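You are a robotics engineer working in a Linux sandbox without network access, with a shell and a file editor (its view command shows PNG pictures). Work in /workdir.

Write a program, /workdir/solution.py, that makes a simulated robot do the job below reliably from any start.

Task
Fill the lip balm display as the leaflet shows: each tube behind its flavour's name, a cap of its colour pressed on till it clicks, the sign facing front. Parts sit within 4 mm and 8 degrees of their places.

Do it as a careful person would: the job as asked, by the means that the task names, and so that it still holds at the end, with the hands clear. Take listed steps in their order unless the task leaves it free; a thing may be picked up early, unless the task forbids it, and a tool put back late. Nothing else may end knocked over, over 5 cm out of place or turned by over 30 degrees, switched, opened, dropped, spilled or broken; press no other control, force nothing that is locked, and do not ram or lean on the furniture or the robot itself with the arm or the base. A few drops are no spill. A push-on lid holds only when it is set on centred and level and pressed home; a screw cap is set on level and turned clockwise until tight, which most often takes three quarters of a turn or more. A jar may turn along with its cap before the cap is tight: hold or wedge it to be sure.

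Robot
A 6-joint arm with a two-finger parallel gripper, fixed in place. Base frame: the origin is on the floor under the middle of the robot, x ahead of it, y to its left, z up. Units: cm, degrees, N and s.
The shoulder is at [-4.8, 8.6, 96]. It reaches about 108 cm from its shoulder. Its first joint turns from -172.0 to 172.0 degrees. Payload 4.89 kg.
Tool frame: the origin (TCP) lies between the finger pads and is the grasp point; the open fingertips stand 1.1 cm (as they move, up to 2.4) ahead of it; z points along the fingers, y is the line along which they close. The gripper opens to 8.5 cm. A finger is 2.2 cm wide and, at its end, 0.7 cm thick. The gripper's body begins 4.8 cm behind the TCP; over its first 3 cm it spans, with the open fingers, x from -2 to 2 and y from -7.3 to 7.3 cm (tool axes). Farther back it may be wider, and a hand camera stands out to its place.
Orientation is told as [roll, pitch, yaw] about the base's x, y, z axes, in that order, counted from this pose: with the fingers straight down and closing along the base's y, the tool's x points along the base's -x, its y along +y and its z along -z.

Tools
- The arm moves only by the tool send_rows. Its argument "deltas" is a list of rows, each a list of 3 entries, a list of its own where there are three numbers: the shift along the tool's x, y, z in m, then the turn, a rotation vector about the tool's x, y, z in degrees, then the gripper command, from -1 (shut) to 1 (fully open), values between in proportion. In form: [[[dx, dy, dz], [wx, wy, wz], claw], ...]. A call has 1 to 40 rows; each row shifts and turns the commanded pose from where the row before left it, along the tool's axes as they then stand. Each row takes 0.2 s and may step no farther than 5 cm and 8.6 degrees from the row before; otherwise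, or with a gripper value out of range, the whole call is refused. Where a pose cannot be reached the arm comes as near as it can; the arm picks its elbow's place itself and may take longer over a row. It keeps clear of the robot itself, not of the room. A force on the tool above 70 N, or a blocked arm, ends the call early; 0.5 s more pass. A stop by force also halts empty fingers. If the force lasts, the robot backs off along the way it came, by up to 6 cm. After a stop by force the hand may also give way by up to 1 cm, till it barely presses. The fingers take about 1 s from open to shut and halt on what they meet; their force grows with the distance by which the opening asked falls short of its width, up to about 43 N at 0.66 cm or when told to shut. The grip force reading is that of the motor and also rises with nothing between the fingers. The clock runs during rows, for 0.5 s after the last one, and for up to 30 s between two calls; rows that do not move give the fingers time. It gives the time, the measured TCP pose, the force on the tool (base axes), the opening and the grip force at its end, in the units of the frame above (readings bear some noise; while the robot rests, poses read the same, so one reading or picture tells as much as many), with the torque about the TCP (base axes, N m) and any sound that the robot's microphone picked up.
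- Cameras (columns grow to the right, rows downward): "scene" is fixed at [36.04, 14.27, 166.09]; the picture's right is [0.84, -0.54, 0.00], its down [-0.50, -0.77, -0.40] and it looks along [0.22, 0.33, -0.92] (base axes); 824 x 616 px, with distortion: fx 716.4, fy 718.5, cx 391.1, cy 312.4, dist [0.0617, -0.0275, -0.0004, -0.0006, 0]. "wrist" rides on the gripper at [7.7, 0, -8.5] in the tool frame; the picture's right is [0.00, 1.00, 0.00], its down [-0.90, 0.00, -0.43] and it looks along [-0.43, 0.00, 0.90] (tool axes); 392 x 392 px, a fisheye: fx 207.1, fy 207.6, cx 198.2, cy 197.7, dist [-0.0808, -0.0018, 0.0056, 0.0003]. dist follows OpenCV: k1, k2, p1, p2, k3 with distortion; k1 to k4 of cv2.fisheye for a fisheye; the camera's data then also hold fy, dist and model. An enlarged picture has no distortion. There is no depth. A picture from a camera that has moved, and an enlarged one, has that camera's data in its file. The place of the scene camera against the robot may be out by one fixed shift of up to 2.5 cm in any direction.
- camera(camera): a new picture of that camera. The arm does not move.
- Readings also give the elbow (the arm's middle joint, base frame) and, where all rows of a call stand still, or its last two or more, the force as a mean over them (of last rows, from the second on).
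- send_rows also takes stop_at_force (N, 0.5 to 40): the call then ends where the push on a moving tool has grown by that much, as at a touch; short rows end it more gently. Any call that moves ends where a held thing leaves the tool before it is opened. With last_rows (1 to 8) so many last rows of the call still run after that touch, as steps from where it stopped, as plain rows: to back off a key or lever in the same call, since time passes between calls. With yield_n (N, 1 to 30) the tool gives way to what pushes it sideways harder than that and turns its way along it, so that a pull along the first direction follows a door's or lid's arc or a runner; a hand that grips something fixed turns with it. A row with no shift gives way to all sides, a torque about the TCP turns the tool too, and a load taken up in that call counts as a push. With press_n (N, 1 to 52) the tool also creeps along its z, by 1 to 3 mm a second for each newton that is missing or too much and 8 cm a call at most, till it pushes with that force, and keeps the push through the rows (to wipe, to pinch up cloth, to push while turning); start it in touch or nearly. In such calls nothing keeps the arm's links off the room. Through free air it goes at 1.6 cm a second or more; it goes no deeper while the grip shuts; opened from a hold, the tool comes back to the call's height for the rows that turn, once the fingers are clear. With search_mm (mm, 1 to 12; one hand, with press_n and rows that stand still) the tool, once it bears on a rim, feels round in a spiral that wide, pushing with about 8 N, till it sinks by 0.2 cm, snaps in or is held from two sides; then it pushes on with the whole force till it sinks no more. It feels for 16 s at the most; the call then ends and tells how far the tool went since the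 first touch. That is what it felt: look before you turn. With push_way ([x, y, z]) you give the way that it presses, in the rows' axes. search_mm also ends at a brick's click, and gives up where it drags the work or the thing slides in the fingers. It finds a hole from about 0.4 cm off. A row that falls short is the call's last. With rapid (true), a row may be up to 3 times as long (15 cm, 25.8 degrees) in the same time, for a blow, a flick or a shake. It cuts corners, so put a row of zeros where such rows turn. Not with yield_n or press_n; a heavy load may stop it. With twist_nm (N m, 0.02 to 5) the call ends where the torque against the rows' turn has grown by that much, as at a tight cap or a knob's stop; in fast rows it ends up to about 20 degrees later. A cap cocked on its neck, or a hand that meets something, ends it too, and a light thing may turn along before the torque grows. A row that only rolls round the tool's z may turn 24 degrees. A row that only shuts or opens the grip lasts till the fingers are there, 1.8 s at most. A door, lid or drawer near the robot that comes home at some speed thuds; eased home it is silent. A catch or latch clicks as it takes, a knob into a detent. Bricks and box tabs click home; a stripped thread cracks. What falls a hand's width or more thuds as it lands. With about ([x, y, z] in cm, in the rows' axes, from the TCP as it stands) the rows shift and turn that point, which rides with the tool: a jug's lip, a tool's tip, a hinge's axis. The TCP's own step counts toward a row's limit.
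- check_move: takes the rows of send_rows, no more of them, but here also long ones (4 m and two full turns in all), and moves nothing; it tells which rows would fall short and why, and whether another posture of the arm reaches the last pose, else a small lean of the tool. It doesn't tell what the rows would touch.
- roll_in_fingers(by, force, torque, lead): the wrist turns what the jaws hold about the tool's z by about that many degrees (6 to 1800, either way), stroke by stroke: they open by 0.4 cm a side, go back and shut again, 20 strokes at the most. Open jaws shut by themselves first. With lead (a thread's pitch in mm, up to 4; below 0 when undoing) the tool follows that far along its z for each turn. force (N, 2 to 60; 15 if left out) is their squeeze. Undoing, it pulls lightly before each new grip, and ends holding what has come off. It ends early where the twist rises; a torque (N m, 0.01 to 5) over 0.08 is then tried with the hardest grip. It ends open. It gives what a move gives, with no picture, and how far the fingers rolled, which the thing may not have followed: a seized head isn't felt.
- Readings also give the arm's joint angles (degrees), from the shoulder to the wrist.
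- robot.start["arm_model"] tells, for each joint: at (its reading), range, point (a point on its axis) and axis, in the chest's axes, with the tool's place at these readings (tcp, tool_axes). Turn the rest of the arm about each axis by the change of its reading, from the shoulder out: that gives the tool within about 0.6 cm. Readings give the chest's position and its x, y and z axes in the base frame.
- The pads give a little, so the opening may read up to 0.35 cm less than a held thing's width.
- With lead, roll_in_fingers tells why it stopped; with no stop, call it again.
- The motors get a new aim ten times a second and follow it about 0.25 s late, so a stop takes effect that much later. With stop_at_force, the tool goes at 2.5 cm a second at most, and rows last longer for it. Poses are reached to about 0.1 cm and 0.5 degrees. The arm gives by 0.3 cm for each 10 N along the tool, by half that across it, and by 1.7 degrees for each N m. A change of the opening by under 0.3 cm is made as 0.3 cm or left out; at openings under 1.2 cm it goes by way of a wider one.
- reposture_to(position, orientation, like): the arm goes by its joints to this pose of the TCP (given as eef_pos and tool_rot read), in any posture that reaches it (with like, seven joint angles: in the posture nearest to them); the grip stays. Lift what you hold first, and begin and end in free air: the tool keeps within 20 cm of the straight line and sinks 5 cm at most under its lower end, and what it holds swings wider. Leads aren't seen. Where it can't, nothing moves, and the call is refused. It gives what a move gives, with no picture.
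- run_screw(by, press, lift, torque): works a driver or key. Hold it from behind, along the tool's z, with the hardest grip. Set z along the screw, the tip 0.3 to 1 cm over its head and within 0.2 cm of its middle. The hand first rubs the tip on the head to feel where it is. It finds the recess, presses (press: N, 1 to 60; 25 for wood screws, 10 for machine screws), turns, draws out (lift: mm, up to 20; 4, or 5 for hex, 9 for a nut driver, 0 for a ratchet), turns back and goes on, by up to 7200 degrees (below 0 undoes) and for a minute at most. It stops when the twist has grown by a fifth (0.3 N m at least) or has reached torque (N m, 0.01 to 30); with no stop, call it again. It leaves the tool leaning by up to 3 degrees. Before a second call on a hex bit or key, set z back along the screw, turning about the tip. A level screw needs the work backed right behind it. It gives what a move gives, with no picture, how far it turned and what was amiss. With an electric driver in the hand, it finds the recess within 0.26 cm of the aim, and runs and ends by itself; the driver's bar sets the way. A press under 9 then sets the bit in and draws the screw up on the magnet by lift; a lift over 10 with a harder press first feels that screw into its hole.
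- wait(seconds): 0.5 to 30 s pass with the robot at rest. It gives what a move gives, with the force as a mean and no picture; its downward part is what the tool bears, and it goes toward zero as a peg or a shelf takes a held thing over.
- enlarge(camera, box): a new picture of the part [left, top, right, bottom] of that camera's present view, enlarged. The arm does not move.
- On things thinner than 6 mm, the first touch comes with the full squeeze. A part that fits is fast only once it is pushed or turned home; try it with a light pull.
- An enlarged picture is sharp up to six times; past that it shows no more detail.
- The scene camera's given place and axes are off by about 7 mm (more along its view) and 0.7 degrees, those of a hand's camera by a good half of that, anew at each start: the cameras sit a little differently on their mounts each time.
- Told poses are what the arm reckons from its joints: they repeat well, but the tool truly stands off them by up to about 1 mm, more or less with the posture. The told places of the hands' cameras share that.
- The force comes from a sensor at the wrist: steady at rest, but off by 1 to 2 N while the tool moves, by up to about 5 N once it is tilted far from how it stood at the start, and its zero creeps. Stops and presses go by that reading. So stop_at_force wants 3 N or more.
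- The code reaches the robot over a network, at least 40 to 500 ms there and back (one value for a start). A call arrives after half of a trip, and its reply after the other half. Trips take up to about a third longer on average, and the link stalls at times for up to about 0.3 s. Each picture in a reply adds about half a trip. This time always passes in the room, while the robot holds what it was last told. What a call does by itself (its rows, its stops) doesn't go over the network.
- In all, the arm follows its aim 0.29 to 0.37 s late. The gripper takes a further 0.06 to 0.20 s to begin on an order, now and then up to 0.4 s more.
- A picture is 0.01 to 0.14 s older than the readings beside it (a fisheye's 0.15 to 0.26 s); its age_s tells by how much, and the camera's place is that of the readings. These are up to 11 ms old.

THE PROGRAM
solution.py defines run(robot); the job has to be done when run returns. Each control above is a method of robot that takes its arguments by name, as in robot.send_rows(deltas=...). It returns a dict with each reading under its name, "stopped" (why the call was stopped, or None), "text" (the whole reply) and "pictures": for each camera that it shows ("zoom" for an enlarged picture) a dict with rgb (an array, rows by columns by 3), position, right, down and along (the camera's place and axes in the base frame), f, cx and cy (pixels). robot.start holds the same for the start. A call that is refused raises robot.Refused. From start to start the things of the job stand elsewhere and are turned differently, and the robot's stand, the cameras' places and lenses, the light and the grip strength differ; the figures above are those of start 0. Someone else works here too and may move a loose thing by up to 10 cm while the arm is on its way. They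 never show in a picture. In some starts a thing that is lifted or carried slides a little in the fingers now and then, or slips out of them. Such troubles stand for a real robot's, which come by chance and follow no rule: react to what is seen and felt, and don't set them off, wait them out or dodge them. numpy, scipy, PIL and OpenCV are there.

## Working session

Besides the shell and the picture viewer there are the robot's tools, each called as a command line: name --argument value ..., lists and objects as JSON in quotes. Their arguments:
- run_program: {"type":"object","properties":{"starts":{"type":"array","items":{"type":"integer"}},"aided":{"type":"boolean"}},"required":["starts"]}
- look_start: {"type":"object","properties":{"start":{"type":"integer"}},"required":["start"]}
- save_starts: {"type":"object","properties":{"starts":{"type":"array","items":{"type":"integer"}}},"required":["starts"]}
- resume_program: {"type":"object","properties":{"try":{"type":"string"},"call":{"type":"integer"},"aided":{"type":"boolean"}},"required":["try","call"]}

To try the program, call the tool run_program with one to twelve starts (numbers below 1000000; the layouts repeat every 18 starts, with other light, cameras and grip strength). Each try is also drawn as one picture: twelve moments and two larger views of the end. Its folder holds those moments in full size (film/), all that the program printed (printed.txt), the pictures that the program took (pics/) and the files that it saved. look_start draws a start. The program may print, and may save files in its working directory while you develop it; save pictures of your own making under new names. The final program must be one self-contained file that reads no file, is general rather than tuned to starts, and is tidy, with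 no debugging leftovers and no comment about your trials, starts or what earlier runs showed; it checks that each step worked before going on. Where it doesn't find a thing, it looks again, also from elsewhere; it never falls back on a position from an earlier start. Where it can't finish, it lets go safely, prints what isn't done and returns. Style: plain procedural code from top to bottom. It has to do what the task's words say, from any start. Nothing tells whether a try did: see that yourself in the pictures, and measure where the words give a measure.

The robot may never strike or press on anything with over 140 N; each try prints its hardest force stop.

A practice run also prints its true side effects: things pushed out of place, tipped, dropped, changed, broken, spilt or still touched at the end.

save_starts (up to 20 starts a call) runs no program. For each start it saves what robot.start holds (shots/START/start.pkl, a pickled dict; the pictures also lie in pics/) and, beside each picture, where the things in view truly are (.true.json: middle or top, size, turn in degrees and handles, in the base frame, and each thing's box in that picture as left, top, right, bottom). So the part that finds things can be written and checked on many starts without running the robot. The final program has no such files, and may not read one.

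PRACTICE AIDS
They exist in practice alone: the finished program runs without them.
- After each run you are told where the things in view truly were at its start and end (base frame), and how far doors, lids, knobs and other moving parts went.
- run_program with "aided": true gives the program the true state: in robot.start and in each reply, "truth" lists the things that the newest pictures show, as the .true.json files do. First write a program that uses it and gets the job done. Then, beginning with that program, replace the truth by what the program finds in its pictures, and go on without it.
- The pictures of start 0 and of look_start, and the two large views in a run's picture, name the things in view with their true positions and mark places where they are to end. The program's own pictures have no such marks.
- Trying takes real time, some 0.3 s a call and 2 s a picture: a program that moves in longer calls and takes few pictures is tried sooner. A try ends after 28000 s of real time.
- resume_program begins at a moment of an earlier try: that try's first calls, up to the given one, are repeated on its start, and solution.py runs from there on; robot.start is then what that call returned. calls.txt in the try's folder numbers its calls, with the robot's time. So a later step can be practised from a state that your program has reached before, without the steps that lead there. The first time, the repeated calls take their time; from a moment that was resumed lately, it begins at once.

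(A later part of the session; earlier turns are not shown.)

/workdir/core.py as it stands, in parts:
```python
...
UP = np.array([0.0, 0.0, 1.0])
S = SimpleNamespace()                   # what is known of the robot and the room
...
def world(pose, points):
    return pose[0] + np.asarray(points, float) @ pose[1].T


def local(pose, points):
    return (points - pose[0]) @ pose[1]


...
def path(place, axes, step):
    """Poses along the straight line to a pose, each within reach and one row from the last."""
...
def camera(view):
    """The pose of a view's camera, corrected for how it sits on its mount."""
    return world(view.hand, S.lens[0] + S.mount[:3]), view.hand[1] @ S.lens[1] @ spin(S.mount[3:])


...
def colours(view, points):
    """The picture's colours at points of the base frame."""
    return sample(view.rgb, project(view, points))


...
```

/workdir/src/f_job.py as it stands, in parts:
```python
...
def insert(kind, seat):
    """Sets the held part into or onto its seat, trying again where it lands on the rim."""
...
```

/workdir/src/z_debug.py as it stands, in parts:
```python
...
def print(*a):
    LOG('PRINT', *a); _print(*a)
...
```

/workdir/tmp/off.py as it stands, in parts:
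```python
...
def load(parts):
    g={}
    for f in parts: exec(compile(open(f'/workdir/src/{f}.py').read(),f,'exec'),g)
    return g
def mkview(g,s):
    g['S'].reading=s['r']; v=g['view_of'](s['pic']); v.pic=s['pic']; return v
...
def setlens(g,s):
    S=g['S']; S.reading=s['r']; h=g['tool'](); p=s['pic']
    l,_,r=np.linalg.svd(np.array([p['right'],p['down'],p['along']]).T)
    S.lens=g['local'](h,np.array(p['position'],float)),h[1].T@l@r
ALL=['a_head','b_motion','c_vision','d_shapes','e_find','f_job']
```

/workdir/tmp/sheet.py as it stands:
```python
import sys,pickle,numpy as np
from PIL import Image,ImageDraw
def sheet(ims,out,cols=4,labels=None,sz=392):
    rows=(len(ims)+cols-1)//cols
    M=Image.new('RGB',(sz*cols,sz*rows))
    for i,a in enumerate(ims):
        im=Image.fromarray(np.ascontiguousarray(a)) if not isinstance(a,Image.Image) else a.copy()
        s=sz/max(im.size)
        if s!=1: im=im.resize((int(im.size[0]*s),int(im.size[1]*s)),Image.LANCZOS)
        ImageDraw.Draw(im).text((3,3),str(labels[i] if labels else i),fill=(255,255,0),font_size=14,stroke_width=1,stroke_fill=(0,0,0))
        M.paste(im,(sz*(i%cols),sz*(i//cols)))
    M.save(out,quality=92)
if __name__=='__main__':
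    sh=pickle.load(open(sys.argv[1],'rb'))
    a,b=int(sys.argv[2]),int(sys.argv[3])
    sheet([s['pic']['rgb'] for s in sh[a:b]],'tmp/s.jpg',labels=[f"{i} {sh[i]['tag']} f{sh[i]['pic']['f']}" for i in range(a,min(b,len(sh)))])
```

```bash
cd /workdir && cat src/c_vision.py src/e_find.py
```

```text
# ---------------------------------------------------------------- pictures

def view_of(picture):
    """A wrist picture with its lens, the hand's pose and the picture's gradients."""
    rgb = cv2.GaussianBlur(picture["rgb"].astype(np.float32), (0, 0), 0.8)
    slope = [cv2.Sobel(rgb, -1, 1, 0) / 8, cv2.Sobel(rgb, -1, 0, 1) / 8]
    grain = np.median(np.linalg.norm(np.dstack(slope), axis=2))
    faint = 1.5 * grain + 0.012 * cv2.blur(rgb.mean(2), (7, 7))
    return SimpleNamespace(
        rgb=rgb, slope=[s / np.maximum(faint, 0.1)[..., None] for s in slope], raw=slope,
        focal=np.array([picture["f"], picture.get("fy", picture["f"])]),
        centre=np.array([picture["cx"], picture["cy"]]),
        bend=picture["dist"] if picture.get("model") == "fisheye" else None,
        hand=tool(), opening=S.reading["opening"])


def camera(view):
    """The pose of a view's camera, corrected for how it sits on its mount."""
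    return world(view.hand, S.lens[0] + S.mount[:3]), view.hand[1] @ S.lens[1] @ spin(S.mount[3:])


def pixels(view, rays):
    """Where rays, given in the camera's axes, fall in the picture."""
    if view.bend is None:
        return rays[..., :2] / np.maximum(rays[..., 2:], 1e-3) * view.focal + view.centre
    off = np.hypot(rays[..., :1], rays[..., 1:2]) + 1e-9
    angle = np.arctan2(off, rays[..., 2:])
    bent = angle * np.polyval([*view.bend[::-1], 1.0], angle * angle)
    return rays[..., :2] * (bent / off) * view.focal + view.centre


def project(view, points):
    """Where points of the base frame fall in the picture."""
    return pixels(view, local(camera(view), points))


def sample(image, spots):
    """The image's values at pixel places, zero outside it."""
    flat = spots.reshape(-1, spots.shape[-2], 2).astype(np.float32)
    values = cv2.remap(image, flat, None, cv2.INTER_LINEAR)
    return values.reshape(spots.shape[:-1] + image.shape[2:])


def colours(view, points):
    """The picture's colours at points of the base frame."""
    return sample(view.rgb, project(view, points))


def look(middle=None, radius=None):
    """A wrist picture: the whole view, or enlarged on a ball where that shows more."""
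    if middle is not None:
        ray = local(S.lens, local(tool(), middle))
        size = S.fisheye.rgb.shape[0]
        half = np.clip(S.fisheye.focal[0] * radius / np.linalg.norm(ray), size / 12, size / 3)
        spot = np.clip(pixels(S.fisheye, ray), half, size - half)
        zoom = S.robot.enlarge(camera="wrist", box=np.r_[spot - half, spot + half].tolist())["pictures"]["zoom"]
        if zoom["f"] > 0.75 * S.fisheye.focal[0]:
            return view_of(zoom)
    return view_of(S.robot.camera(camera="wrist")["pictures"]["wrist"])


def in_sight(view, points):
    """Which points lie in the picture, and not behind the fingers."""
    spots = project(view, points)
    inside = np.all((spots > 3) & (spots < np.array(view.rgb.shape[1::-1]) - 4), axis=-1)
    eye, ends = local(view.hand, camera(view)[0]), local(view.hand, points)
    share = (eye[0] - 1.1) / np.maximum(eye[0] - ends[..., :1], 1e-3)
    _, side, ahead = np.moveaxis(eye + share * (ends - eye), -1, 0)
    aside = np.abs(side) - view.opening / 2
    back = FINGERTIP + 0.1 - ahead
    on_finger = (back > 0) & (aside > -0.1 - 0.3 * np.maximum(back - 4, 0)) & (aside < 0.9 + 0.7 * back)
    return inside & ~(on_finger & (share[..., 0] < 1))


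# ---------------------------------------------------------------- shapes
# A shape is a table of edge points: place, direction, the normals of the two faces
# that meet there, and whether the edge shows only as an outline of a smooth side.

def line(start, end, face, other, smooth=0, gap=0.5):
    """A straight edge between two faces."""
    count = max(3, int(np.linalg.norm(np.subtract(end, start)) / gap))
    places = np.linspace(start, end, 2 * count + 1)[1::2]
    rest = np.r_[unit(np.subtract(end, start, dtype=float)), face, other, smooth]
    return np.c_[places, np.tile(rest, (count, 1))]


def ring(radius, height, face=0, count=36):
    """A circle on a round side. With face 1 or -1 it also bounds a top or a bottom."""
    out = np.array([level(a) for a in np.arange(count) * 360 / count])
    end = np.tile(face * UP, (count, 1))
    return np.c_[radius * out + height * UP, np.cross(UP, out), out, end, np.zeros(count)]


def barrel(radius, low, high):
    """The side of an upright cylinder."""
    return np.vstack([line(radius * level(a) + low * UP, radius * level(a) + high * UP,
                           level(a - 3), level(a + 3), 1, 0.2) for a in range(0, 360, 6)])


def plate(width, near, far, height, gap=0.5):
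    """The four edges of a level rectangle."""
    x = width / 2
    corners = [(-x, near, height), (x, near, height), (x, far, height), (-x, far, height)]
    return np.vstack([line(corners[k - 1], corners[k], UP, level(90 * k + 180), 0, gap) for k in range(4)])


def shifted(shape, place):
    return shape + np.r_[place, np.zeros(10)]


def edges(view, shape, pose):
    """The shape's edge points that can be seen at a pose, with their directions."""
    toward = unit(local(pose, camera(view)[0]) - shape[:, :3])
    first, second = (toward * shape[:, 6:9]).sum(1), (toward * shape[:, 9:12]).sum(1)
    shown = np.where(shape[:, 12] > 0, first * second < 0, np.maximum(first, second) > 0.1)
    shown &= in_sight(view, world(pose, shape[:, :3]))
    return shape[shown, :3], shape[shown, 3:6]


def normals(view, points, directions):
    """The edge points' pixel places and the edges' normals there."""
    spots = project(view, points)
    along = project(view, points + 0.01 * directions) - spots
    return spots, unit(along[..., ::-1] * [-1, 1] + 1e-12)


def nudged(pose, step, pivot):
    """A pose moved along and about its own axes."""
    axes = pose[1] @ spin(step[3:6])
    return world(pose, pivot + step[:3]) - axes @ pivot, axes


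def edge_field(across, down):
    """The doubled angle of a colour gradient as a vector, of length 1 on a clear edge."""
    xx, yy, xy = (across * across).sum(2), (down * down).sum(2), (across * down).sum(2)
    return np.dstack([xx - yy, 2 * xy]) / (xx + yy + 4)[..., None]


def search(view, shape, pose, span, tries=25000):
    """The pose within span (three shifts, three turns) whose edges suit the picture best."""
    points, directions = edges(view, shape, pose)
    if len(points) < 12:
        return pose, 0.0
    keep = np.random.default_rng(0).permutation(len(points))[:140]
    points, directions = points[keep], directions[keep]
    pivot = points.mean(0)
    lever = np.radians([np.linalg.norm(np.cross(points - pivot, axis), axis=1).mean() for axis in np.eye(3)])
    scale = np.r_[1, 1, 1, lever]
    pixel = np.linalg.norm(world(pose, pivot) - camera(view)[0]) / view.focal[0]
    field = edge_field(*view.slope)
    room = np.array(span, float) * scale
    while True:
        cell = pixel
        while np.prod(2 * np.ceil(room / cell) + 1) > tries:
            cell *= 1.1
        steps = [np.linspace(-r, r, 2 * int(np.ceil(r / cell)) + 1) / s for r, s in zip(room, scale)]
        shifts = np.array(list(itertools.product(*steps[:3])))
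        soft = cv2.GaussianBlur(field, (0, 0), 0.45 * cell / pixel)
        best = -1.0, pose
        for turn in itertools.product(*steps[3:]):
            turned = nudged(pose, np.r_[0, 0, 0, turn], pivot)
            places = world(turned, points)
            x, y = normals(view, places, directions @ turned[1].T)[1].T
            found = sample(soft, project(view, places + (shifts @ pose[1].T)[:, None]))
            scores = (found[..., 0] @ (x * x - y * y) + found[..., 1] @ (2 * x * y)) / len(points)
            if scores.max() > best[0]:
                best = scores.max(), (turned[0] + pose[1] @ shifts[scores.argmax()], turned[1])
        score, pose = best
        if cell == pixel:
            return pose, score
        room = np.minimum(room, 1.5 * cell)


def match(view, shape, pose, reach):
    """For each edge point, the picture's edge within reach pixels of it."""
    points, directions = edges(view, shape, pose)
    if len(points) == 0:
        return points, points[:, :2], points[:, :2]
    spots, normal = normals(view, world(pose, points), directions @ pose[1].T)
    offsets = np.arange(-reach - 1, reach + 1.1, 0.5)
    probes = spots[:, None] + normal[:, None] * offsets[:, None]
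    x, y = normal[:, None, :1], normal[:, None, 1:]
    steep, clear = (np.linalg.norm(x * sample(across, probes) + y * sample(down, probes), axis=2)
                    for across, down in (view.raw, view.slope))
    before, middle, after = steep[:, :-4], steep[:, 2:-2], steep[:, 4:]
    crest = (middle >= steep[:, 1:-3]) & (middle >= steep[:, 3:-1]) & (clear[:, 2:-2] > 1)
    worth = crest * np.sqrt(middle) / (1 + (offsets[2:-2] / reach) ** 2)
    at = np.arange(len(points)), worth.argmax(1)
    between = (after - before)[at] / np.maximum(2 * (2 * middle - before - after)[at], 1e-6)
    offset = offsets[2:-2][at[1]] + np.clip(between, -0.5, 0.5)
    good = worth[at] > 0
    return points[good], (spots + normal * offset[:, None])[good], normal[good]


def refine(views, shape, pose, span, mount=(0,) * 6, starts=None):
    """Fits the pose, and the camera's mount if that has a span too, to the pictures' edges.

    With starts, the first pairing of edges is made from each picture's own pose.
    """
    spread, base, pivot = np.r_[span, mount].astype(float), S.mount, shape[:, :3].mean(0)

    def trial(q):
        S.mount = base + q[6:] * spread[6:]
        return nudged(pose, q * spread, pivot)

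    def misses(q):
        tried = trial(q)
        return np.concatenate([((project(view, world(tried, points)) - spots) * normal).sum(1)
                               for view, (points, spots, normal) in zip(views, matches)])

    q = np.zeros(12)
    for reach in (3.0, 2.0, 1.5, 1.5):
        matches = [match(view, shape, start, reach) for view, start in zip(views, starts or [trial(q)] * len(views))]
        for _ in range(10 if starts else 3):
            miss = misses(q)
            slopes = np.array([(misses(q + 1e-4 * e) - miss) / 1e-4 if s else 0 * miss
                               for e, s in zip(np.eye(12), spread)])
            weighted = slopes / (1 + (3 * miss / reach) ** 2)
            q = q - np.linalg.solve(weighted @ slopes.T + 4 * np.eye(12), weighted @ miss + 4 * q)
        starts = None
    return trial(q)


def likeness(view, shape, pose):
    """How well the shape's edges at a pose run along the picture's: 1 at best, 0 by chance."""
    return search(view, shape, pose, np.zeros(6))[1]


def locate(view, shape, pose, span):
    """Finds a shape near a guess. Returns its pose and its likeness."""
    pose = refine([view], shape, search(view, shape, pose, span)[0], span)
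    return pose, likeness(view, shape, pose)


# ---------------------------------------------------------------- finding things

def tint(rgb):
    """Hue, saturation and brightness, with the light's colour taken out."""
    hsv = cv2.cvtColor((rgb / S.white).astype(np.float32).reshape(1, -1, 3), cv2.COLOR_RGB2HSV)
    return np.moveaxis(hsv.reshape(np.shape(rgb)), -1, 0)


def coloured(rgb, hue, tolerance, least, most=1.0):
    """Whether colours are near a hue, with a saturation from least to most."""
    hues, strength, light = tint(rgb)
    return (np.abs(wrap(hues - hue)) < tolerance) & (strength > least) & (strength <= most) & (light > 8)


def flavoured(rgb, kind, flavour):
    """Whether colours are those of the top of a tube or cap."""
    strength = kind.strength[flavour]
    return coloured(rgb, HUES[flavour], 18, 0.55 * strength, 1.4 * strength)


def painted(rgb, flavour):
    """Whether colours are those of a cap or a tube's label, in light or in shade."""
    tolerance = min(40, 0.6 * abs(wrap(HUES[flavour] - WOOD)))
    return coloured(rgb, HUES[flavour], tolerance, 0.6 * CAPS.strength[flavour])


def white_of(view):
    """The light's colour: that of the brightest surfaces which do not burn out."""
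    rgb = view.rgb[view.rgb.max(2) < 250]
    white = np.median(rgb[rgb.min(1) > np.percentile(rgb.min(1), 85)], axis=0)
    return white / white.mean()


def from_above(view, middle, radius, cell):
    """The picture laid out on the level plane through middle: the places and their colours."""
    ticks = np.arange(-radius, radius, cell)
    places = middle + np.dstack([*np.meshgrid(ticks, ticks), np.zeros((len(ticks),) * 2)])
    return places, colours(view, places)


def peaks(places, response, window, least):
    """The places of the response's local maxima, the strongest first."""
    found = (response == ndimage.maximum_filter(response, window)) & (response > least)
    kept = []
    for place in places[found][np.argsort(-response[found])]:
        if all(np.linalg.norm(place - other) > 1.0 for other in kept):
            kept.append(place)
    return kept


def spot_display(view, doubt):
    """Likely poses of the display in a wide picture. doubt: of the table's height."""
    eye = camera(view)[0]
    places, rgb = from_above(view, at_height(eye, S.table + 5), 60, 0.5)
    wood = ndimage.uniform_filter(coloured(rgb, WOOD, 12, 0.25).astype(float), 28)
    shape = np.vstack([DISPLAY] + [shifted(kind.top, seat) for kind, seat in S.fitted])
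    for place in peaks(places, wood, 31, 0.35)[:3]:
        middles = [place + (place - eye) * up / (place[2] - eye[2]) - 5 * UP for up in {-doubt, 0, doubt}]
        guesses = [search(view, shape, (middle, spin(yaw * UP)), [3, 3, 0, 0, 0, 45])
                   for middle in middles for yaw in (0, 90, 180, 270)]
        yield search(view, shape, max(guesses, key=lambda guess: guess[1])[0], [1.5, 1.5, doubt / 2, 0, 0, 3])[0]


def spot_sign(view):
    """Likely poses of the sign in its rest in a wide picture, the best first."""
    places, rgb = from_above(view, at_height(camera(view)[0], S.table + 2.5), 55, 0.5)
    wood = coloured(rgb, WOOD, 12, 0.25) & ~ndimage.binary_dilation(before_display(view, places), iterations=2)
    guesses = [search(view, SIGN_IN_REST, (at_height(place, S.table + 0.5), np.eye(3)), [4, 4, 0, 0, 0, 90])
               for place in peaks(places, ndimage.gaussian_filter(wood.astype(float), 5), 21, 0.12)[:10]]
    return [pose for pose, _ in sorted(guesses, key=lambda guess: -guess[1])
            if np.abs(local(S.display, pose[0])[:2]).max() > 10][:4]


def before_display(view, places):
    """Whether what shows at these places in a picture is the display or something on it."""
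    eye = camera(view)[0]
    x, y, z = local(S.display, eye + np.multiply.outer(np.linspace(0.6, 1.0, 30), places - eye)).T
    return np.any((np.abs(x) < 8.0) & (np.abs(y) < 8.1) & (z < 9.6 + y / 3), axis=-1).T


def on_side_of(view, place, top, kind):
    """Whether what shows at a place in a picture is the side of the part that has this top."""
    ray = place - camera(view)[0]
    below = place + np.linspace(0, 0.75 * kind.height, 20)[:, None] * ray / -ray[2]
    return np.hypot(*(below - top).T[:2]).min() < 0.18 * kind.height


def spot_parts(view, kind, middle, radius):
    """The upright tubes or caps round a place, by the coloured disc on top: (flavour, foot)."""
    places, rgb = from_above(view, at_height(middle, S.table + 0.45 + kind.height), radius, 0.08)
    x, y = np.meshgrid(*[np.arange(-13, 14) * 0.08] * 2)
    apart = np.hypot(x, y) - kind.disc
    rim, disc = np.exp(-(apart / 0.06) ** 2), (apart < -0.17) * 1.0
    rim, disc, twice = rim / rim.sum(), disc / disc.sum(), 2 * np.arctan2(y, x)
    light = np.log(rgb + 8)
    field = edge_field(cv2.Sobel(light, -1, 1, 0) * 10, cv2.Sobel(light, -1, 0, 1) * 10)
    roundness = sum(cv2.filter2D(field[..., k], -1, rim * wave(twice)) for k, wave in enumerate((np.cos, np.sin)))
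    inside = cv2.filter2D(rgb, -1, disc)
    parts, span = [], [0.12, 0.12, 0, 0, 0, 0]
    for flavour in HUES:
        tops = [top for top in peaks(places, roundness * flavoured(inside, kind, flavour), 15, 0.45)
                if search(view, kind.standing, (top - kind.height * UP, np.eye(3)), span)[1] > kind.least]
        parts += [(flavour, top - kind.height * UP) for top in tops if not before_display(view, top)
                  and not any(on_side_of(view, top, other, kind) for other in tops if other is not top)]
    return parts



def spot_patches(views, kind, flavour, middle, reach, cell):
    """The places round middle at which two views show a part-sized patch of the flavour's colour.

    reach: how far to search, sideways and in height.
    """
    blur, heights = (0.37 + 0.1 * kind.height) / cell, middle[2] + np.arange(-reach[1], reach[1], 2 * cell)
    patches = []
    for view in views:
        places, rgb = map(np.array, zip(*(from_above(view, at_height(middle, z), reach[0], cell) for z in heights)))
        paint = painted(rgb, flavour).astype(np.float32)
        narrow, wide = (ndimage.gaussian_filter(paint, (0, s, s)) for s in (blur, 3 * blur))
        patches.append(np.maximum(narrow - 1.5 * wide, 0))
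    return peaks(places, sum(a * b for a, b in itertools.combinations(patches, 2)), 5, kind.patch)
```

```bash
cd /workdir && cat src/z_debug.py src/y_sign.py tmp/off.py tmp/ed.py tmp/show.py tmp/pp.py
```

```text
# ======== development wrapper
import pickle, time, traceback, sys
DB = SimpleNamespace(shots=[], log=[], step='', fits=[], truth=None)
def LOG(*a):
    DB.log.append(f"{S.reading['time_s']:.0f} " + ' '.join(str(np.round(x, 2).tolist()) if isinstance(x, (np.ndarray, float, np.floating)) else str(x) for x in a))
def _wrap(name, after):
    f = globals()[name]
    def w(*a, **k):
        r = f(*a, **k); after(r, *a, **k); return r
    globals()[name] = w
def _view(v, pic):
    v.n = len(DB.shots); v.pic = pic
    DB.shots.append(dict(tag=DB.step + ' ' + sys._getframe(3).f_code.co_name, pic=pic, r={k: x for k, x in S.reading.items() if k not in ('pictures', 'truth', 'text', 'arm_model')}, truth=DB.truth, mount=np.array(S.mount), fits=[], held=S.held, display=getattr(S, 'display', None), white=S.white))
_wrap('view_of', _view)
def _sname(shape): return next((n for n, x in globals().items() if x is shape and n.isupper()), '?')
def _loc(r, view, shape, pose, span):
    DB.shots[view.n]['fits'].append((_sname(shape) if _sname(shape) != '?' else shape, r[0], r[1], pose, span))
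    if span[4] == 10 or list(span) == [0.1, 0.03, 0.07, 0, 1, 0]: DB.shots[view.n]['fits'].pop(); return
    LOG(f'  #{view.n}', sys._getframe(2).f_code.co_name, _sname(shape), 'like', float(r[1]), 'at', r[0][0], 'd', local(pose, r[0][0]), 'rot', np.round(spin_of(pose[1].T @ r[0][1]), 1))
_wrap('locate', _loc)
def _sink(r, depth, force, step=0.1):
    LOG('  sink', float(depth), force, r, 'z', S.reading['eef_pos'][2], 'foot', held_foot() if S.held else '', 'F', S.reading['contact_force'], 'T', np.array(S.reading['ft_torque']) @ tool()[1], 'open', S.reading['opening'], S.heard)
_wrap('sink', _sink)
_wrap('settle', lambda r, p, a, h, t: LOG('  settle', world(tool(), h * UP) - world((p, a), h * UP), spin_of(tool()[1] @ a.T), 'stretch', float(posture(p, a)[0])))
_wrap('take', lambda r, kind, foot, h, t, *f: LOG('  took', foot, 'head', float(h), 'tilt', t, 'open', S.reading['opening'], S.reading['gripper_force']))
def _true_held():
    t = [x for x in DB.truth or [] if 'centre' in x and np.linalg.norm(np.array(x['centre']) - tool()[0]) < 5]
    return [(x['name'], np.round(local(tool(), np.array(x['centre'])), 1).tolist(), x.get('tilt')) for x in t]
_wrap('measure_held', lambda r, v, k: LOG('  held', S.held[0], np.round(spin_of(S.held[1] @ attitude(0, S.tilt)), 1), _true_held()))
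_wrap('measure_sign', lambda r, s: LOG('  held sign', S.held[0], _true_held()))
_wrap('square_up', lambda r, h: LOG('  squared', S.held[0]))
_wrap('centre_on_fingers', lambda r: LOG('  mount', S.mount))
_wrap('measure_entry', lambda r, k, s: LOG('  entry', r if r is None else (np.round(r, 2).tolist(), np.round(local(S.display, r) - s, 2).tolist()), _true_held() if k is SIGNS else ''))
_wrap('spot_parts', lambda r, v, k, m, rad: LOG(f'  #{v.n} parts', ' '.join(f"{n[0]}({p[0]:.0f},{p[1]:.0f})" for n, p in r)))
def _send(r, poses, **g):
    if (r and 'as much as was asked' not in r) or S.reading.get('heard') not in (None, 'snap') and 'snap' not in str(S.reading.get('heard')): LOG('  !!send', r, S.reading.get('heard'), S.reading['eef_pos'], S.reading['opening'])
_wrap('send', _send)
def _near_truth(p, r=2.5):
    return [(x['name'], x['centre'], x.get('tilt'), x.get('yaw')) for x in DB.truth or [] if np.linalg.norm(np.array(x['centre']) - p) < r]
_wrap('examine', lambda r, k, f, gs: LOG(f'  #{len(DB.shots) - 1} examine', gs, '->', r and (np.round(r[0], 2).tolist(), round(r[1]), round(r[2])), _near_truth(gs)))
_wrap('fit_fallen', lambda r, v, k, p: LOG('  fallen like', float(r[1])))
_wrap('pinch_from_above', lambda r, k, m, a, ms: LOG('  plan', r[0][0] - m, 'head', round(bearing(-r[0][1][:, 0])), 'z', r[0][1][:, 2], 'open', float(r[1]), 'clear', float(clearance(world(r[0], hand_points(r[1])), all_blocks()).min())))
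_wrap('free_place', lambda r: LOG(f'  #{len(DB.shots) - 1} free', r[0], float(r[1])))
_wrap('capped', lambda r, f, s: LOG(f'  #{len(DB.shots) - 1} capped', r))
_wrap('secure', lambda r, k, f, s: LOG('  secure', r, S.heard))
_wrap('shift', lambda r, h, w, p, gl: LOG('  shifted', h[0], float(w), 'to', gl[0], np.round(gl[1][:, 2], 2)))
_wrap('stand_up', lambda r, k, f, n, c: LOG('  STOOD', r))
_wrap('press_home', lambda r, k, s: LOG('  pressed', S.heard))
_fit = fit
def fit(kind, flavour, seat):
    DB.step = f"{kind.name[0]}{flavour[0]}{seat[1]:.0f}"; LOG('==', DB.step)
    r = _fit(kind, flavour, seat); LOG('  ->', r); return r
_print = print
def print(*a):
    LOG('PRINT', *a); _print(*a)
class _Robot:
    def __init__(s, r): s.r = r; s.start = r.start; s.Refused = r.Refused
    def __getattr__(s, n):
        f = getattr(s.r, n)
        def w(**k):
            r = f(**k)
            if n in ('camera', 'enlarge'): DB.truth = r.get('truth')
            return r
        return w
_run = run
def run(robot):
    t0 = time.time()
    try: _run(_Robot(robot))
    except Exception: _print(traceback.format_exc()[-700:])
    DB.step = 'end'
    try: travel(*front_view(-2, 27)); look(on_display(0, 0, 7), 11)
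    except Exception: pass
    _print('real', round(time.time() - t0), 'cpu', round(time.process_time()))
    open('log.txt', 'w').write('\n'.join(DB.log) + '\n'); pickle.dump(DB.shots, open('shots.pkl', 'wb'))


# ======== practice only: the first step alone, with faults on purpose
import random
_steps0 = leaflet_steps
def leaflet_steps(flavours):
    return _steps0(flavours)[:1]
MODE = SimpleNamespace(n=0, rng=None)
_ms0 = measure_sign
def measure_sign(seat):
    r = _ms0(seat)
    if MODE.rng is None: MODE.rng = random.Random(int(S.display[0][0] * 100000))
    MODE.n += 1
    if MODE.n <= 2:
        dx = MODE.rng.choice([0.3, 0.6]) * (1 if MODE.n == 1 else -1)
        LOG('  FAULT', dx)
        S.held = S.held[0] + S.held[1] @ [dx, 0, 0], S.held[1]
    return r
import pickle,sys,glob,os,time
import numpy as np,cv2
sys.path.insert(0,'/workdir/tmp')
from sheet import sheet
np.set_printoptions(suppress=True,linewidth=200,precision=3)
def load(parts):
    g={}
    for f in parts: exec(compile(open(f'/workdir/src/{f}.py').read(),f,'exec'),g)
    return g
def mkview(g,s):
    g['S'].reading=s['r']; v=g['view_of'](s['pic']); v.pic=s['pic']; return v
def draw(g,v,items,sc=2):
    im=cv2.resize(v.pic['rgb'],None,fx=sc,fy=sc,interpolation=cv2.INTER_CUBIC)
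    for (shape,pose),col in zip(items,[(255,0,255),(0,255,255),(255,0,0)]*20):
        P,_=g['edges'](v,shape,pose)
        for u in g['project'](v,g['world'](pose,P)):
            cv2.circle(im,tuple(np.round(((u+.5)*sc-.5)*16).astype(int).tolist()),14,col,-1,cv2.LINE_AA,4)
    return im
def setlens(g,s):
    S=g['S']; S.reading=s['r']; h=g['tool'](); p=s['pic']
    l,_,r=np.linalg.svd(np.array([p['right'],p['down'],p['along']]).T)
    S.lens=g['local'](h,np.array(p['position'],float)),h[1].T@l@r
ALL=['a_head','b_motion','c_vision','d_shapes','e_find','f_job']
def sub(f,a,b,n=1):
    f='/workdir/src/'+f+'.py'
    s=open(f).read(); assert a in s,(f,a); open(f,'w').write(s.replace(a,b) if n==0 else s.replace(a,b,n))
def redef(f,name,new):
    import re
    f='/workdir/src/'+f+'.py'
    s=open(f).read(); a=s.index('def '+name+'(')
    m=re.search(r'\n\n+(?=[^\s])',s[a:]); b=a+m.start() if m else len(s)
    open(f,'w').write(s[:a]+new.strip('\n')+s[b:]+('' if m else '\n'))
import sys,pickle
sys.path.insert(0,'/workdir/tmp')
from off import *
g=load(ALL)
raw='raw' in sys.argv
ims=[];labs=[]
for a in sys.argv[1:]:
    if a=='raw': continue
    if not a.lstrip('-').isdigit():
        d=sorted(glob.glob('runs/'+a.replace(':','*_start')))[-1]
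        sh=pickle.load(open(d+'/shots.pkl','rb')); setlens(g,sh[0]); name=a; continue
    i=int(a); s=sh[i]; g['S'].mount=s['mount']; v=mkview(g,s)
    ims.append(draw(g,v,[] if raw else [(g[f[0]] if isinstance(f[0],str) else f[0],f[1]) for f in s['fits'] if f[4][4]!=10]))
    labs.append(f"{name} #{i} {s['tag']}")
n=len(ims); cols=min(n,3) if n<=6 else 4
sheet(ims,'tmp/s.jpg',cols=cols,labels=labs,sz=440 if n<=6 else 360)
import sys,glob,cv2,numpy as np
sys.path.insert(0,'/workdir/tmp')
from sheet import sheet
ims=[];labs=[]
for a in sys.argv[1:]:
    if ':' in a: d=sorted(glob.glob('runs/'+a.replace(':','*_start')))[-1]; name=a; continue
    f=glob.glob(f'{d}/pics/{int(a):03d}_*.png')[0]
    ims.append(cv2.imread(f)[...,::-1].copy()); labs.append(name+' '+f.split('/')[-1])
n=len(ims)
sheet(ims,'tmp/s.jpg',cols=min(n,3) if n<=6 else 4,labels=labs,sz=440 if n<=6 else 360)
```

```bash
cd /workdir && grep -n "held sign\|FAULT\|measure_sign\|sink\|squared\|took" runs/027_start9008/log.txt | head -40 | cut -c1-230
```

```text
14:47   sink 6.18 8 False z 79.51 foot  F [-0.2, -0.1, -0.1] T [0.01, -0.03, 0.0] open 2.84 
15:52   took [85.05, 16.83, 74.26] head 61.45 tilt 0 open 0.6 36.4
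17:67   sink 5.5 12 True z 87.52 foot [77.75, 37.99, 82.24] F [0.0, 0.2, 0.9] T [-0.04, 0.02, 0.01] open 0.6 
18:69   squared [-2.08, 0.0, 5.19]
19:72   #14 measure_sign SIGN_HELD like 0.57 at [78.4, 37.7, 85.71] d [0.09, -0.02, 0.02] rot [0.0, 0.0, 0.0]
20:72   #14 measure_sign ? like 0.75 at [72.05, 39.23, 73.82] d [0.01, -0.01, 0.0] rot [0.0, 0.0, 0.0]
21:72   FAULT 0.6
22:72   held sign [-1.39, 0.02, 5.17] [('display sign', [-2.1, 0.1, 1.6], 0)]
24:81   sink 2.3 4 True z 87.42 foot [78.49, 37.83, 82.26] F [-0.1, 0.0, -0.3] T [0.01, -0.0, -0.01] open 0.6 
25:94   sink 5.5 12 True z 87.53 foot [77.69, 37.96, 82.35] F [-0.1, -0.1, 0.8] T [0.01, -0.04, 0.0] open 0.6 
26:95   squared [-1.39, 0.02, 5.2]
27:98   #15 measure_sign SIGN_HELD like 0.54 at [78.31, 37.32, 85.69] d [0.47, 0.01, 0.02] rot [0.0, 0.0, 0.0]
28:98   #15 measure_sign ? like 0.74 at [72.02, 39.24, 73.81] d [-0.01, -0.04, -0.01] rot [0.0, 0.0, 0.1]
29:98   FAULT -0.3
30:98   held sign [-1.22, 0.01, 5.18] [('display sign', [-2.1, 0.1, 1.6], 0)]
32:106   sink 2.3 4 True z 87.44 foot [78.5, 37.88, 82.26] F [0.2, -0.1, 0.1] T [-0.02, 0.0, 0.01] open 0.6 
33:118   sink 5.5 12 True z 87.55 foot [77.57, 38.02, 82.36] F [0.1, 0.0, 1.1] T [-0.01, -0.03, -0.02] open 0.6 
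34:120   squared [-1.22, 0.01, 5.23]
35:122   #16 measure_sign SIGN_HELD like 0.54 at [78.28, 37.35, 85.63] d [0.46, 0.0, 0.02] rot [0.0, 0.0, 0.0]
36:122   #16 measure_sign ? like 0.74 at [72.03, 39.24, 73.8] d [0.0, 0.02, -0.02] rot [0.0, 0.0, -0.0]
37:122   held sign [-0.76, 0.01, 5.21] [('display sign', [-2.0, 0.1, 1.5], 1)]
39:135   sink 2.3 4 True z 87.42 foot [78.53, 37.76, 82.22] F [0.0, 0.0, 0.4] T [0.0, 0.0, 0.0] open 0.6 
40:147   sink 5.5 12 True z 87.54 foot [77.6, 38.0, 82.33] F [-0.3, 0.1, 0.9] T [0.01, -0.03, 0.0] open 0.6 
41:149   squared [-0.76, 0.01, 5.24]
42:152   #17 measure_sign SIGN_HELD like 0.28 at [78.39, 37.69, 85.61] d [0.1, 0.0, 0.02] rot [0.0, 0.0, 0.0]
43:152   #17 measure_sign ? like 0.75 at [72.05, 39.23, 73.83] d [0.0, 0.02, 0.03] rot [0.0, 0.0, -0.0]
44:152   held sign [-0.76, 0.01, 5.24] [('display sign', [-2.1, 0.1, 1.5], 0)]
46:165   sink 2.3 4 True z 87.41 foot [78.57, 37.9, 82.18] F [0.6, -0.3, 0.1] T [-0.08, -0.0, 0.0] open 0.6 
47:177   sink 5.5 12 True z 87.52 foot [77.65, 37.92, 82.27] F [0.3, -0.2, 1.2] T [-0.08, 0.02, -0.0] open 0.6 
48:179   squared [-0.76, 0.01, 5.19]
49:181   #18 measure_sign SIGN_HELD like 0.29 at [78.42, 37.82, 85.7] d [-0.03, 0.0, 0.02] rot [0.0, 0.0, 0.0]
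50:181   #18 measure_sign ? like 0.76 at [72.05, 39.23, 73.85] d [0.0, -0.0, 0.02] rot [0.0, 0.0, 0.1]
51:181   held sign [-0.76, 0.01, 5.19] [('display sign', [-2.1, 0.1, 1.6], 1)]
53:190   sink 2.3 4 True z 87.39 foot [78.54, 37.86, 82.21] F [0.5, -0.2, 0.4] T [-0.07, 0.01, -0.01] open 0.6 
54:202   sink 5.5 12 True z 87.53 foot [77.62, 38.0, 82.33] F [-0.2, 0.2, 0.8] T [-0.06, -0.06, -0.03] open 0.6 
55:204   squared [-0.76, 0.01, 5.17]
56:206   #19 measure_sign SIGN_HELD like 0.34 at [78.41, 37.44, 85.63] d [0.37, -0.0, -0.02] rot [0.0, 0.0, 0.0]
57:206   #19 measure_sign ? like 0.77 at [72.05, 39.23, 73.83] d [-0.0, 0.01, -0.02] rot [0.0, 0.0, 0.0]
58:206   held sign [-0.39, 0.01, 5.19] [('display sign', [-2.0, 0.2, 1.5], 1)]
60:215   sink 2.3 4 True z 87.43 foot [78.5, 37.85, 82.24] F [0.1, -0.3, 0.4] T [-0.0, -0.01, -0.0] open 0.6 
```

```bash
cd /workdir && python3 tmp/show.py 027:9008 14 15 027:9003 14 15 027:410 14 027:9004 14
```

```text
(no output)
```

View /workdir/tmp/s.jpg

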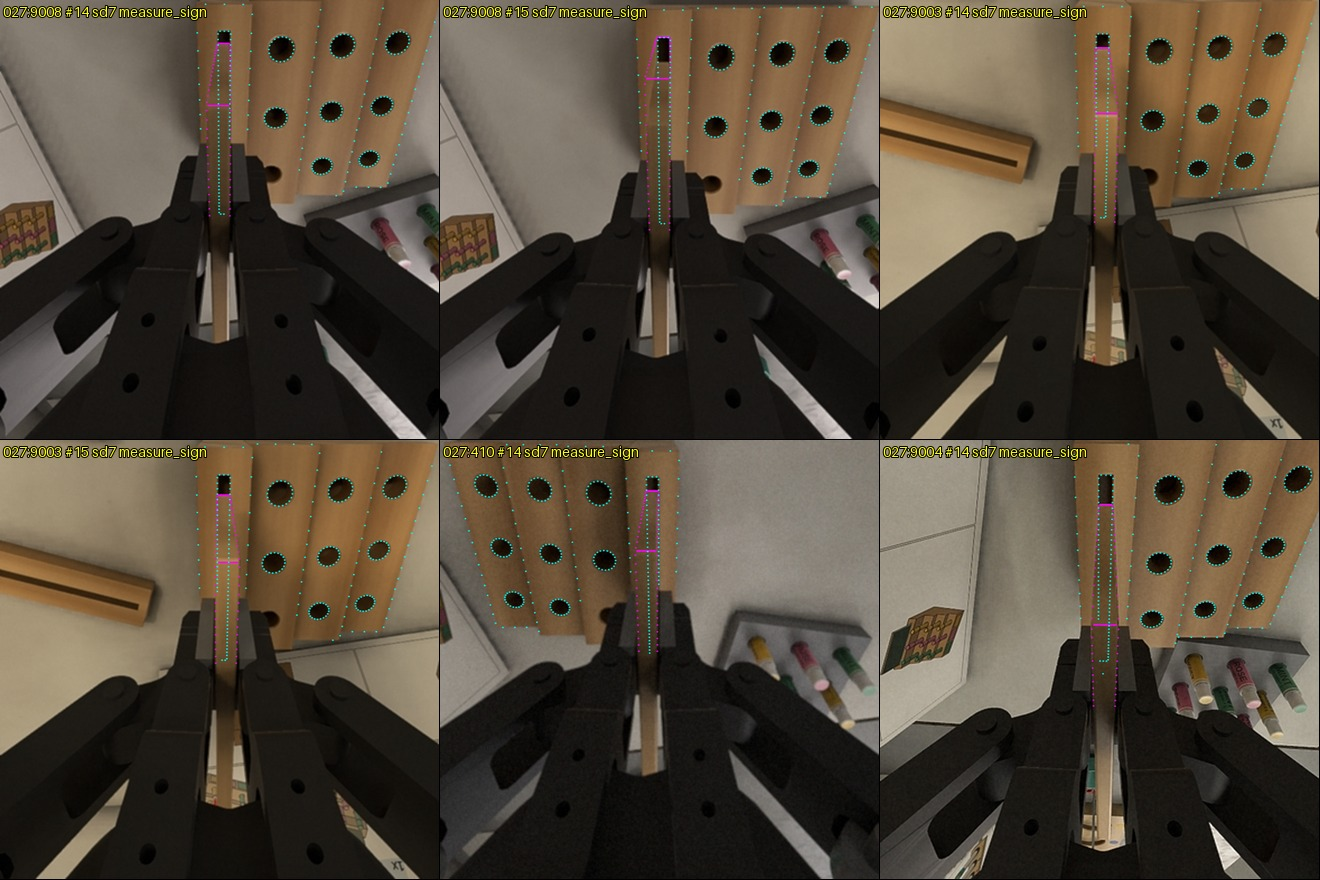

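```bash
cd /workdir && cat > tmp/sg3.py <<'EOF'
import sys,pickle
sys.path.insert(0,'/workdir/tmp')
from off import *
g=load(ALL); globals().update({k:v for k,v in g.items() if not k.startswith('__')})
for d in sorted(glob.glob('runs/026_*')+glob.glob('runs/027_*')):
    sh=pickle.load(open(d+'/shots.pkl','rb')); setlens(g,sh[0]); n=0
    for i,s in enumerate(sh):
        if 'measure_sign' not in s['tag'] and 'measure_entry' not in s['tag']: continue
        n+=1
        if n>4: break
        S.mount=s['mount']; v=mkview(g,s); held=s['held']
        sign=world(v.hand,held[0]), v.hand[1]@held[1]
        way=np.sign(local(sign,camera(v)[0])[0])*sign[1][:,0]
        along=np.arange(4.5,8.5,0.02)
        light=np.log(colours(v,sign[0]+np.outer(along,way)).mean(1)+8)
        lin=colours(v,sign[0]+np.outer(along,way)).mean(1)
        f=ndimage.gaussian_filter1d(light,3,order=1)/0.02
        fl=ndimage.gaussian_filter1d(lin,3,order=1)/0.02
        k=f.argmin(); kl=k-8+fl[k-8:k+9].argmin()
        new=local(v.hand,sign[0]+(along[k]-6.5)*way); newl=local(v.hand,sign[0]+(along[kl]-6.5)*way)
        fit=[x for x in s['fits'] if isinstance(x[0],str) and x[0]=='SIGN_HELD']
        t=[x for x in s['truth'] or [] if x['name']=='display sign']
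        tf=local(v.hand,np.array(t[0]['centre'])-3.5*UP)[0] if t else np.nan
        f2=f.copy(); f2[max(0,k-15):k+16]=0
        print(d[5:],i,'believed %.2f'%held[0][0],'log %.2f lin %.2f'%(new[0],newl[0]),'locate %.2f'%local(v.hand,fit[0][1][0])[0],'truth %.2f'%tf,'slope %.1f next %.1f'%(f[k],f2.min()))
EOF
python3 tmp/sg3.py | head -40
```

```text
026_start410 14 believed -2.00 log -1.84 lin -1.86 locate -1.89 truth -1.81 slope -4.1 next -0.5
026_start513 15 believed -2.00 log -0.32 lin -0.34 locate -1.92 truth -1.87 slope -16.7 next -4.8
026_start9003 14 believed -2.10 log -2.00 lin -2.04 locate -2.03 truth -1.95 slope -7.4 next -2.0
026_start9008 14 believed -2.03 log -1.95 lin -1.97 locate -1.98 truth -2.05 slope -8.7 next -0.8
027_start410 14 believed -1.99 log -1.99 lin -2.01 locate -2.02 truth -1.96 slope -4.9 next -0.6
027_start410 15 believed -2.32 log -1.98 lin -2.00 locate -2.00 truth -1.97 slope -5.3 next -0.6
027_start410 16 believed -1.70 log -2.00 lin -2.02 locate -2.02 truth -2.00 slope -4.5 next -0.7
027_start9003 14 believed -2.03 log -1.97 lin -1.99 locate -1.98 truth -1.93 slope -7.7 next -2.2
027_start9003 15 believed -1.68 log 0.24 lin 0.24 locate -2.03 truth -1.97 slope -13.5 next -8.2
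027_start9003 16 believed -2.33 log -1.95 lin -1.99 locate -1.96 truth -1.89 slope -9.6 next -0.2
027_start9004 14 believed -1.17 log -1.15 lin -1.17 locate -1.19 truth -1.05 slope -5.5 next -0.6
027_start9004 15 believed -0.60 log -1.17 lin -1.17 locate -0.99 truth -1.08 slope -5.3 next -0.5
027_start9008 14 believed -2.08 log -0.16 lin -0.18 locate -1.99 truth -2.06 slope -14.7 next -8.0
027_start9008 15 believed -1.39 log -1.97 lin -2.01 locate -0.92 truth -2.11 slope -8.1 next -7.0
027_start9008 16 believed -1.22 log -1.98 lin -2.00 locate -0.76 truth -2.02 slope -8.3 next -4.2
027_start9008 17 believed -0.76 log -1.98 lin -2.02 locate -0.66 truth -2.08 slope -7.9 next -2.2
```

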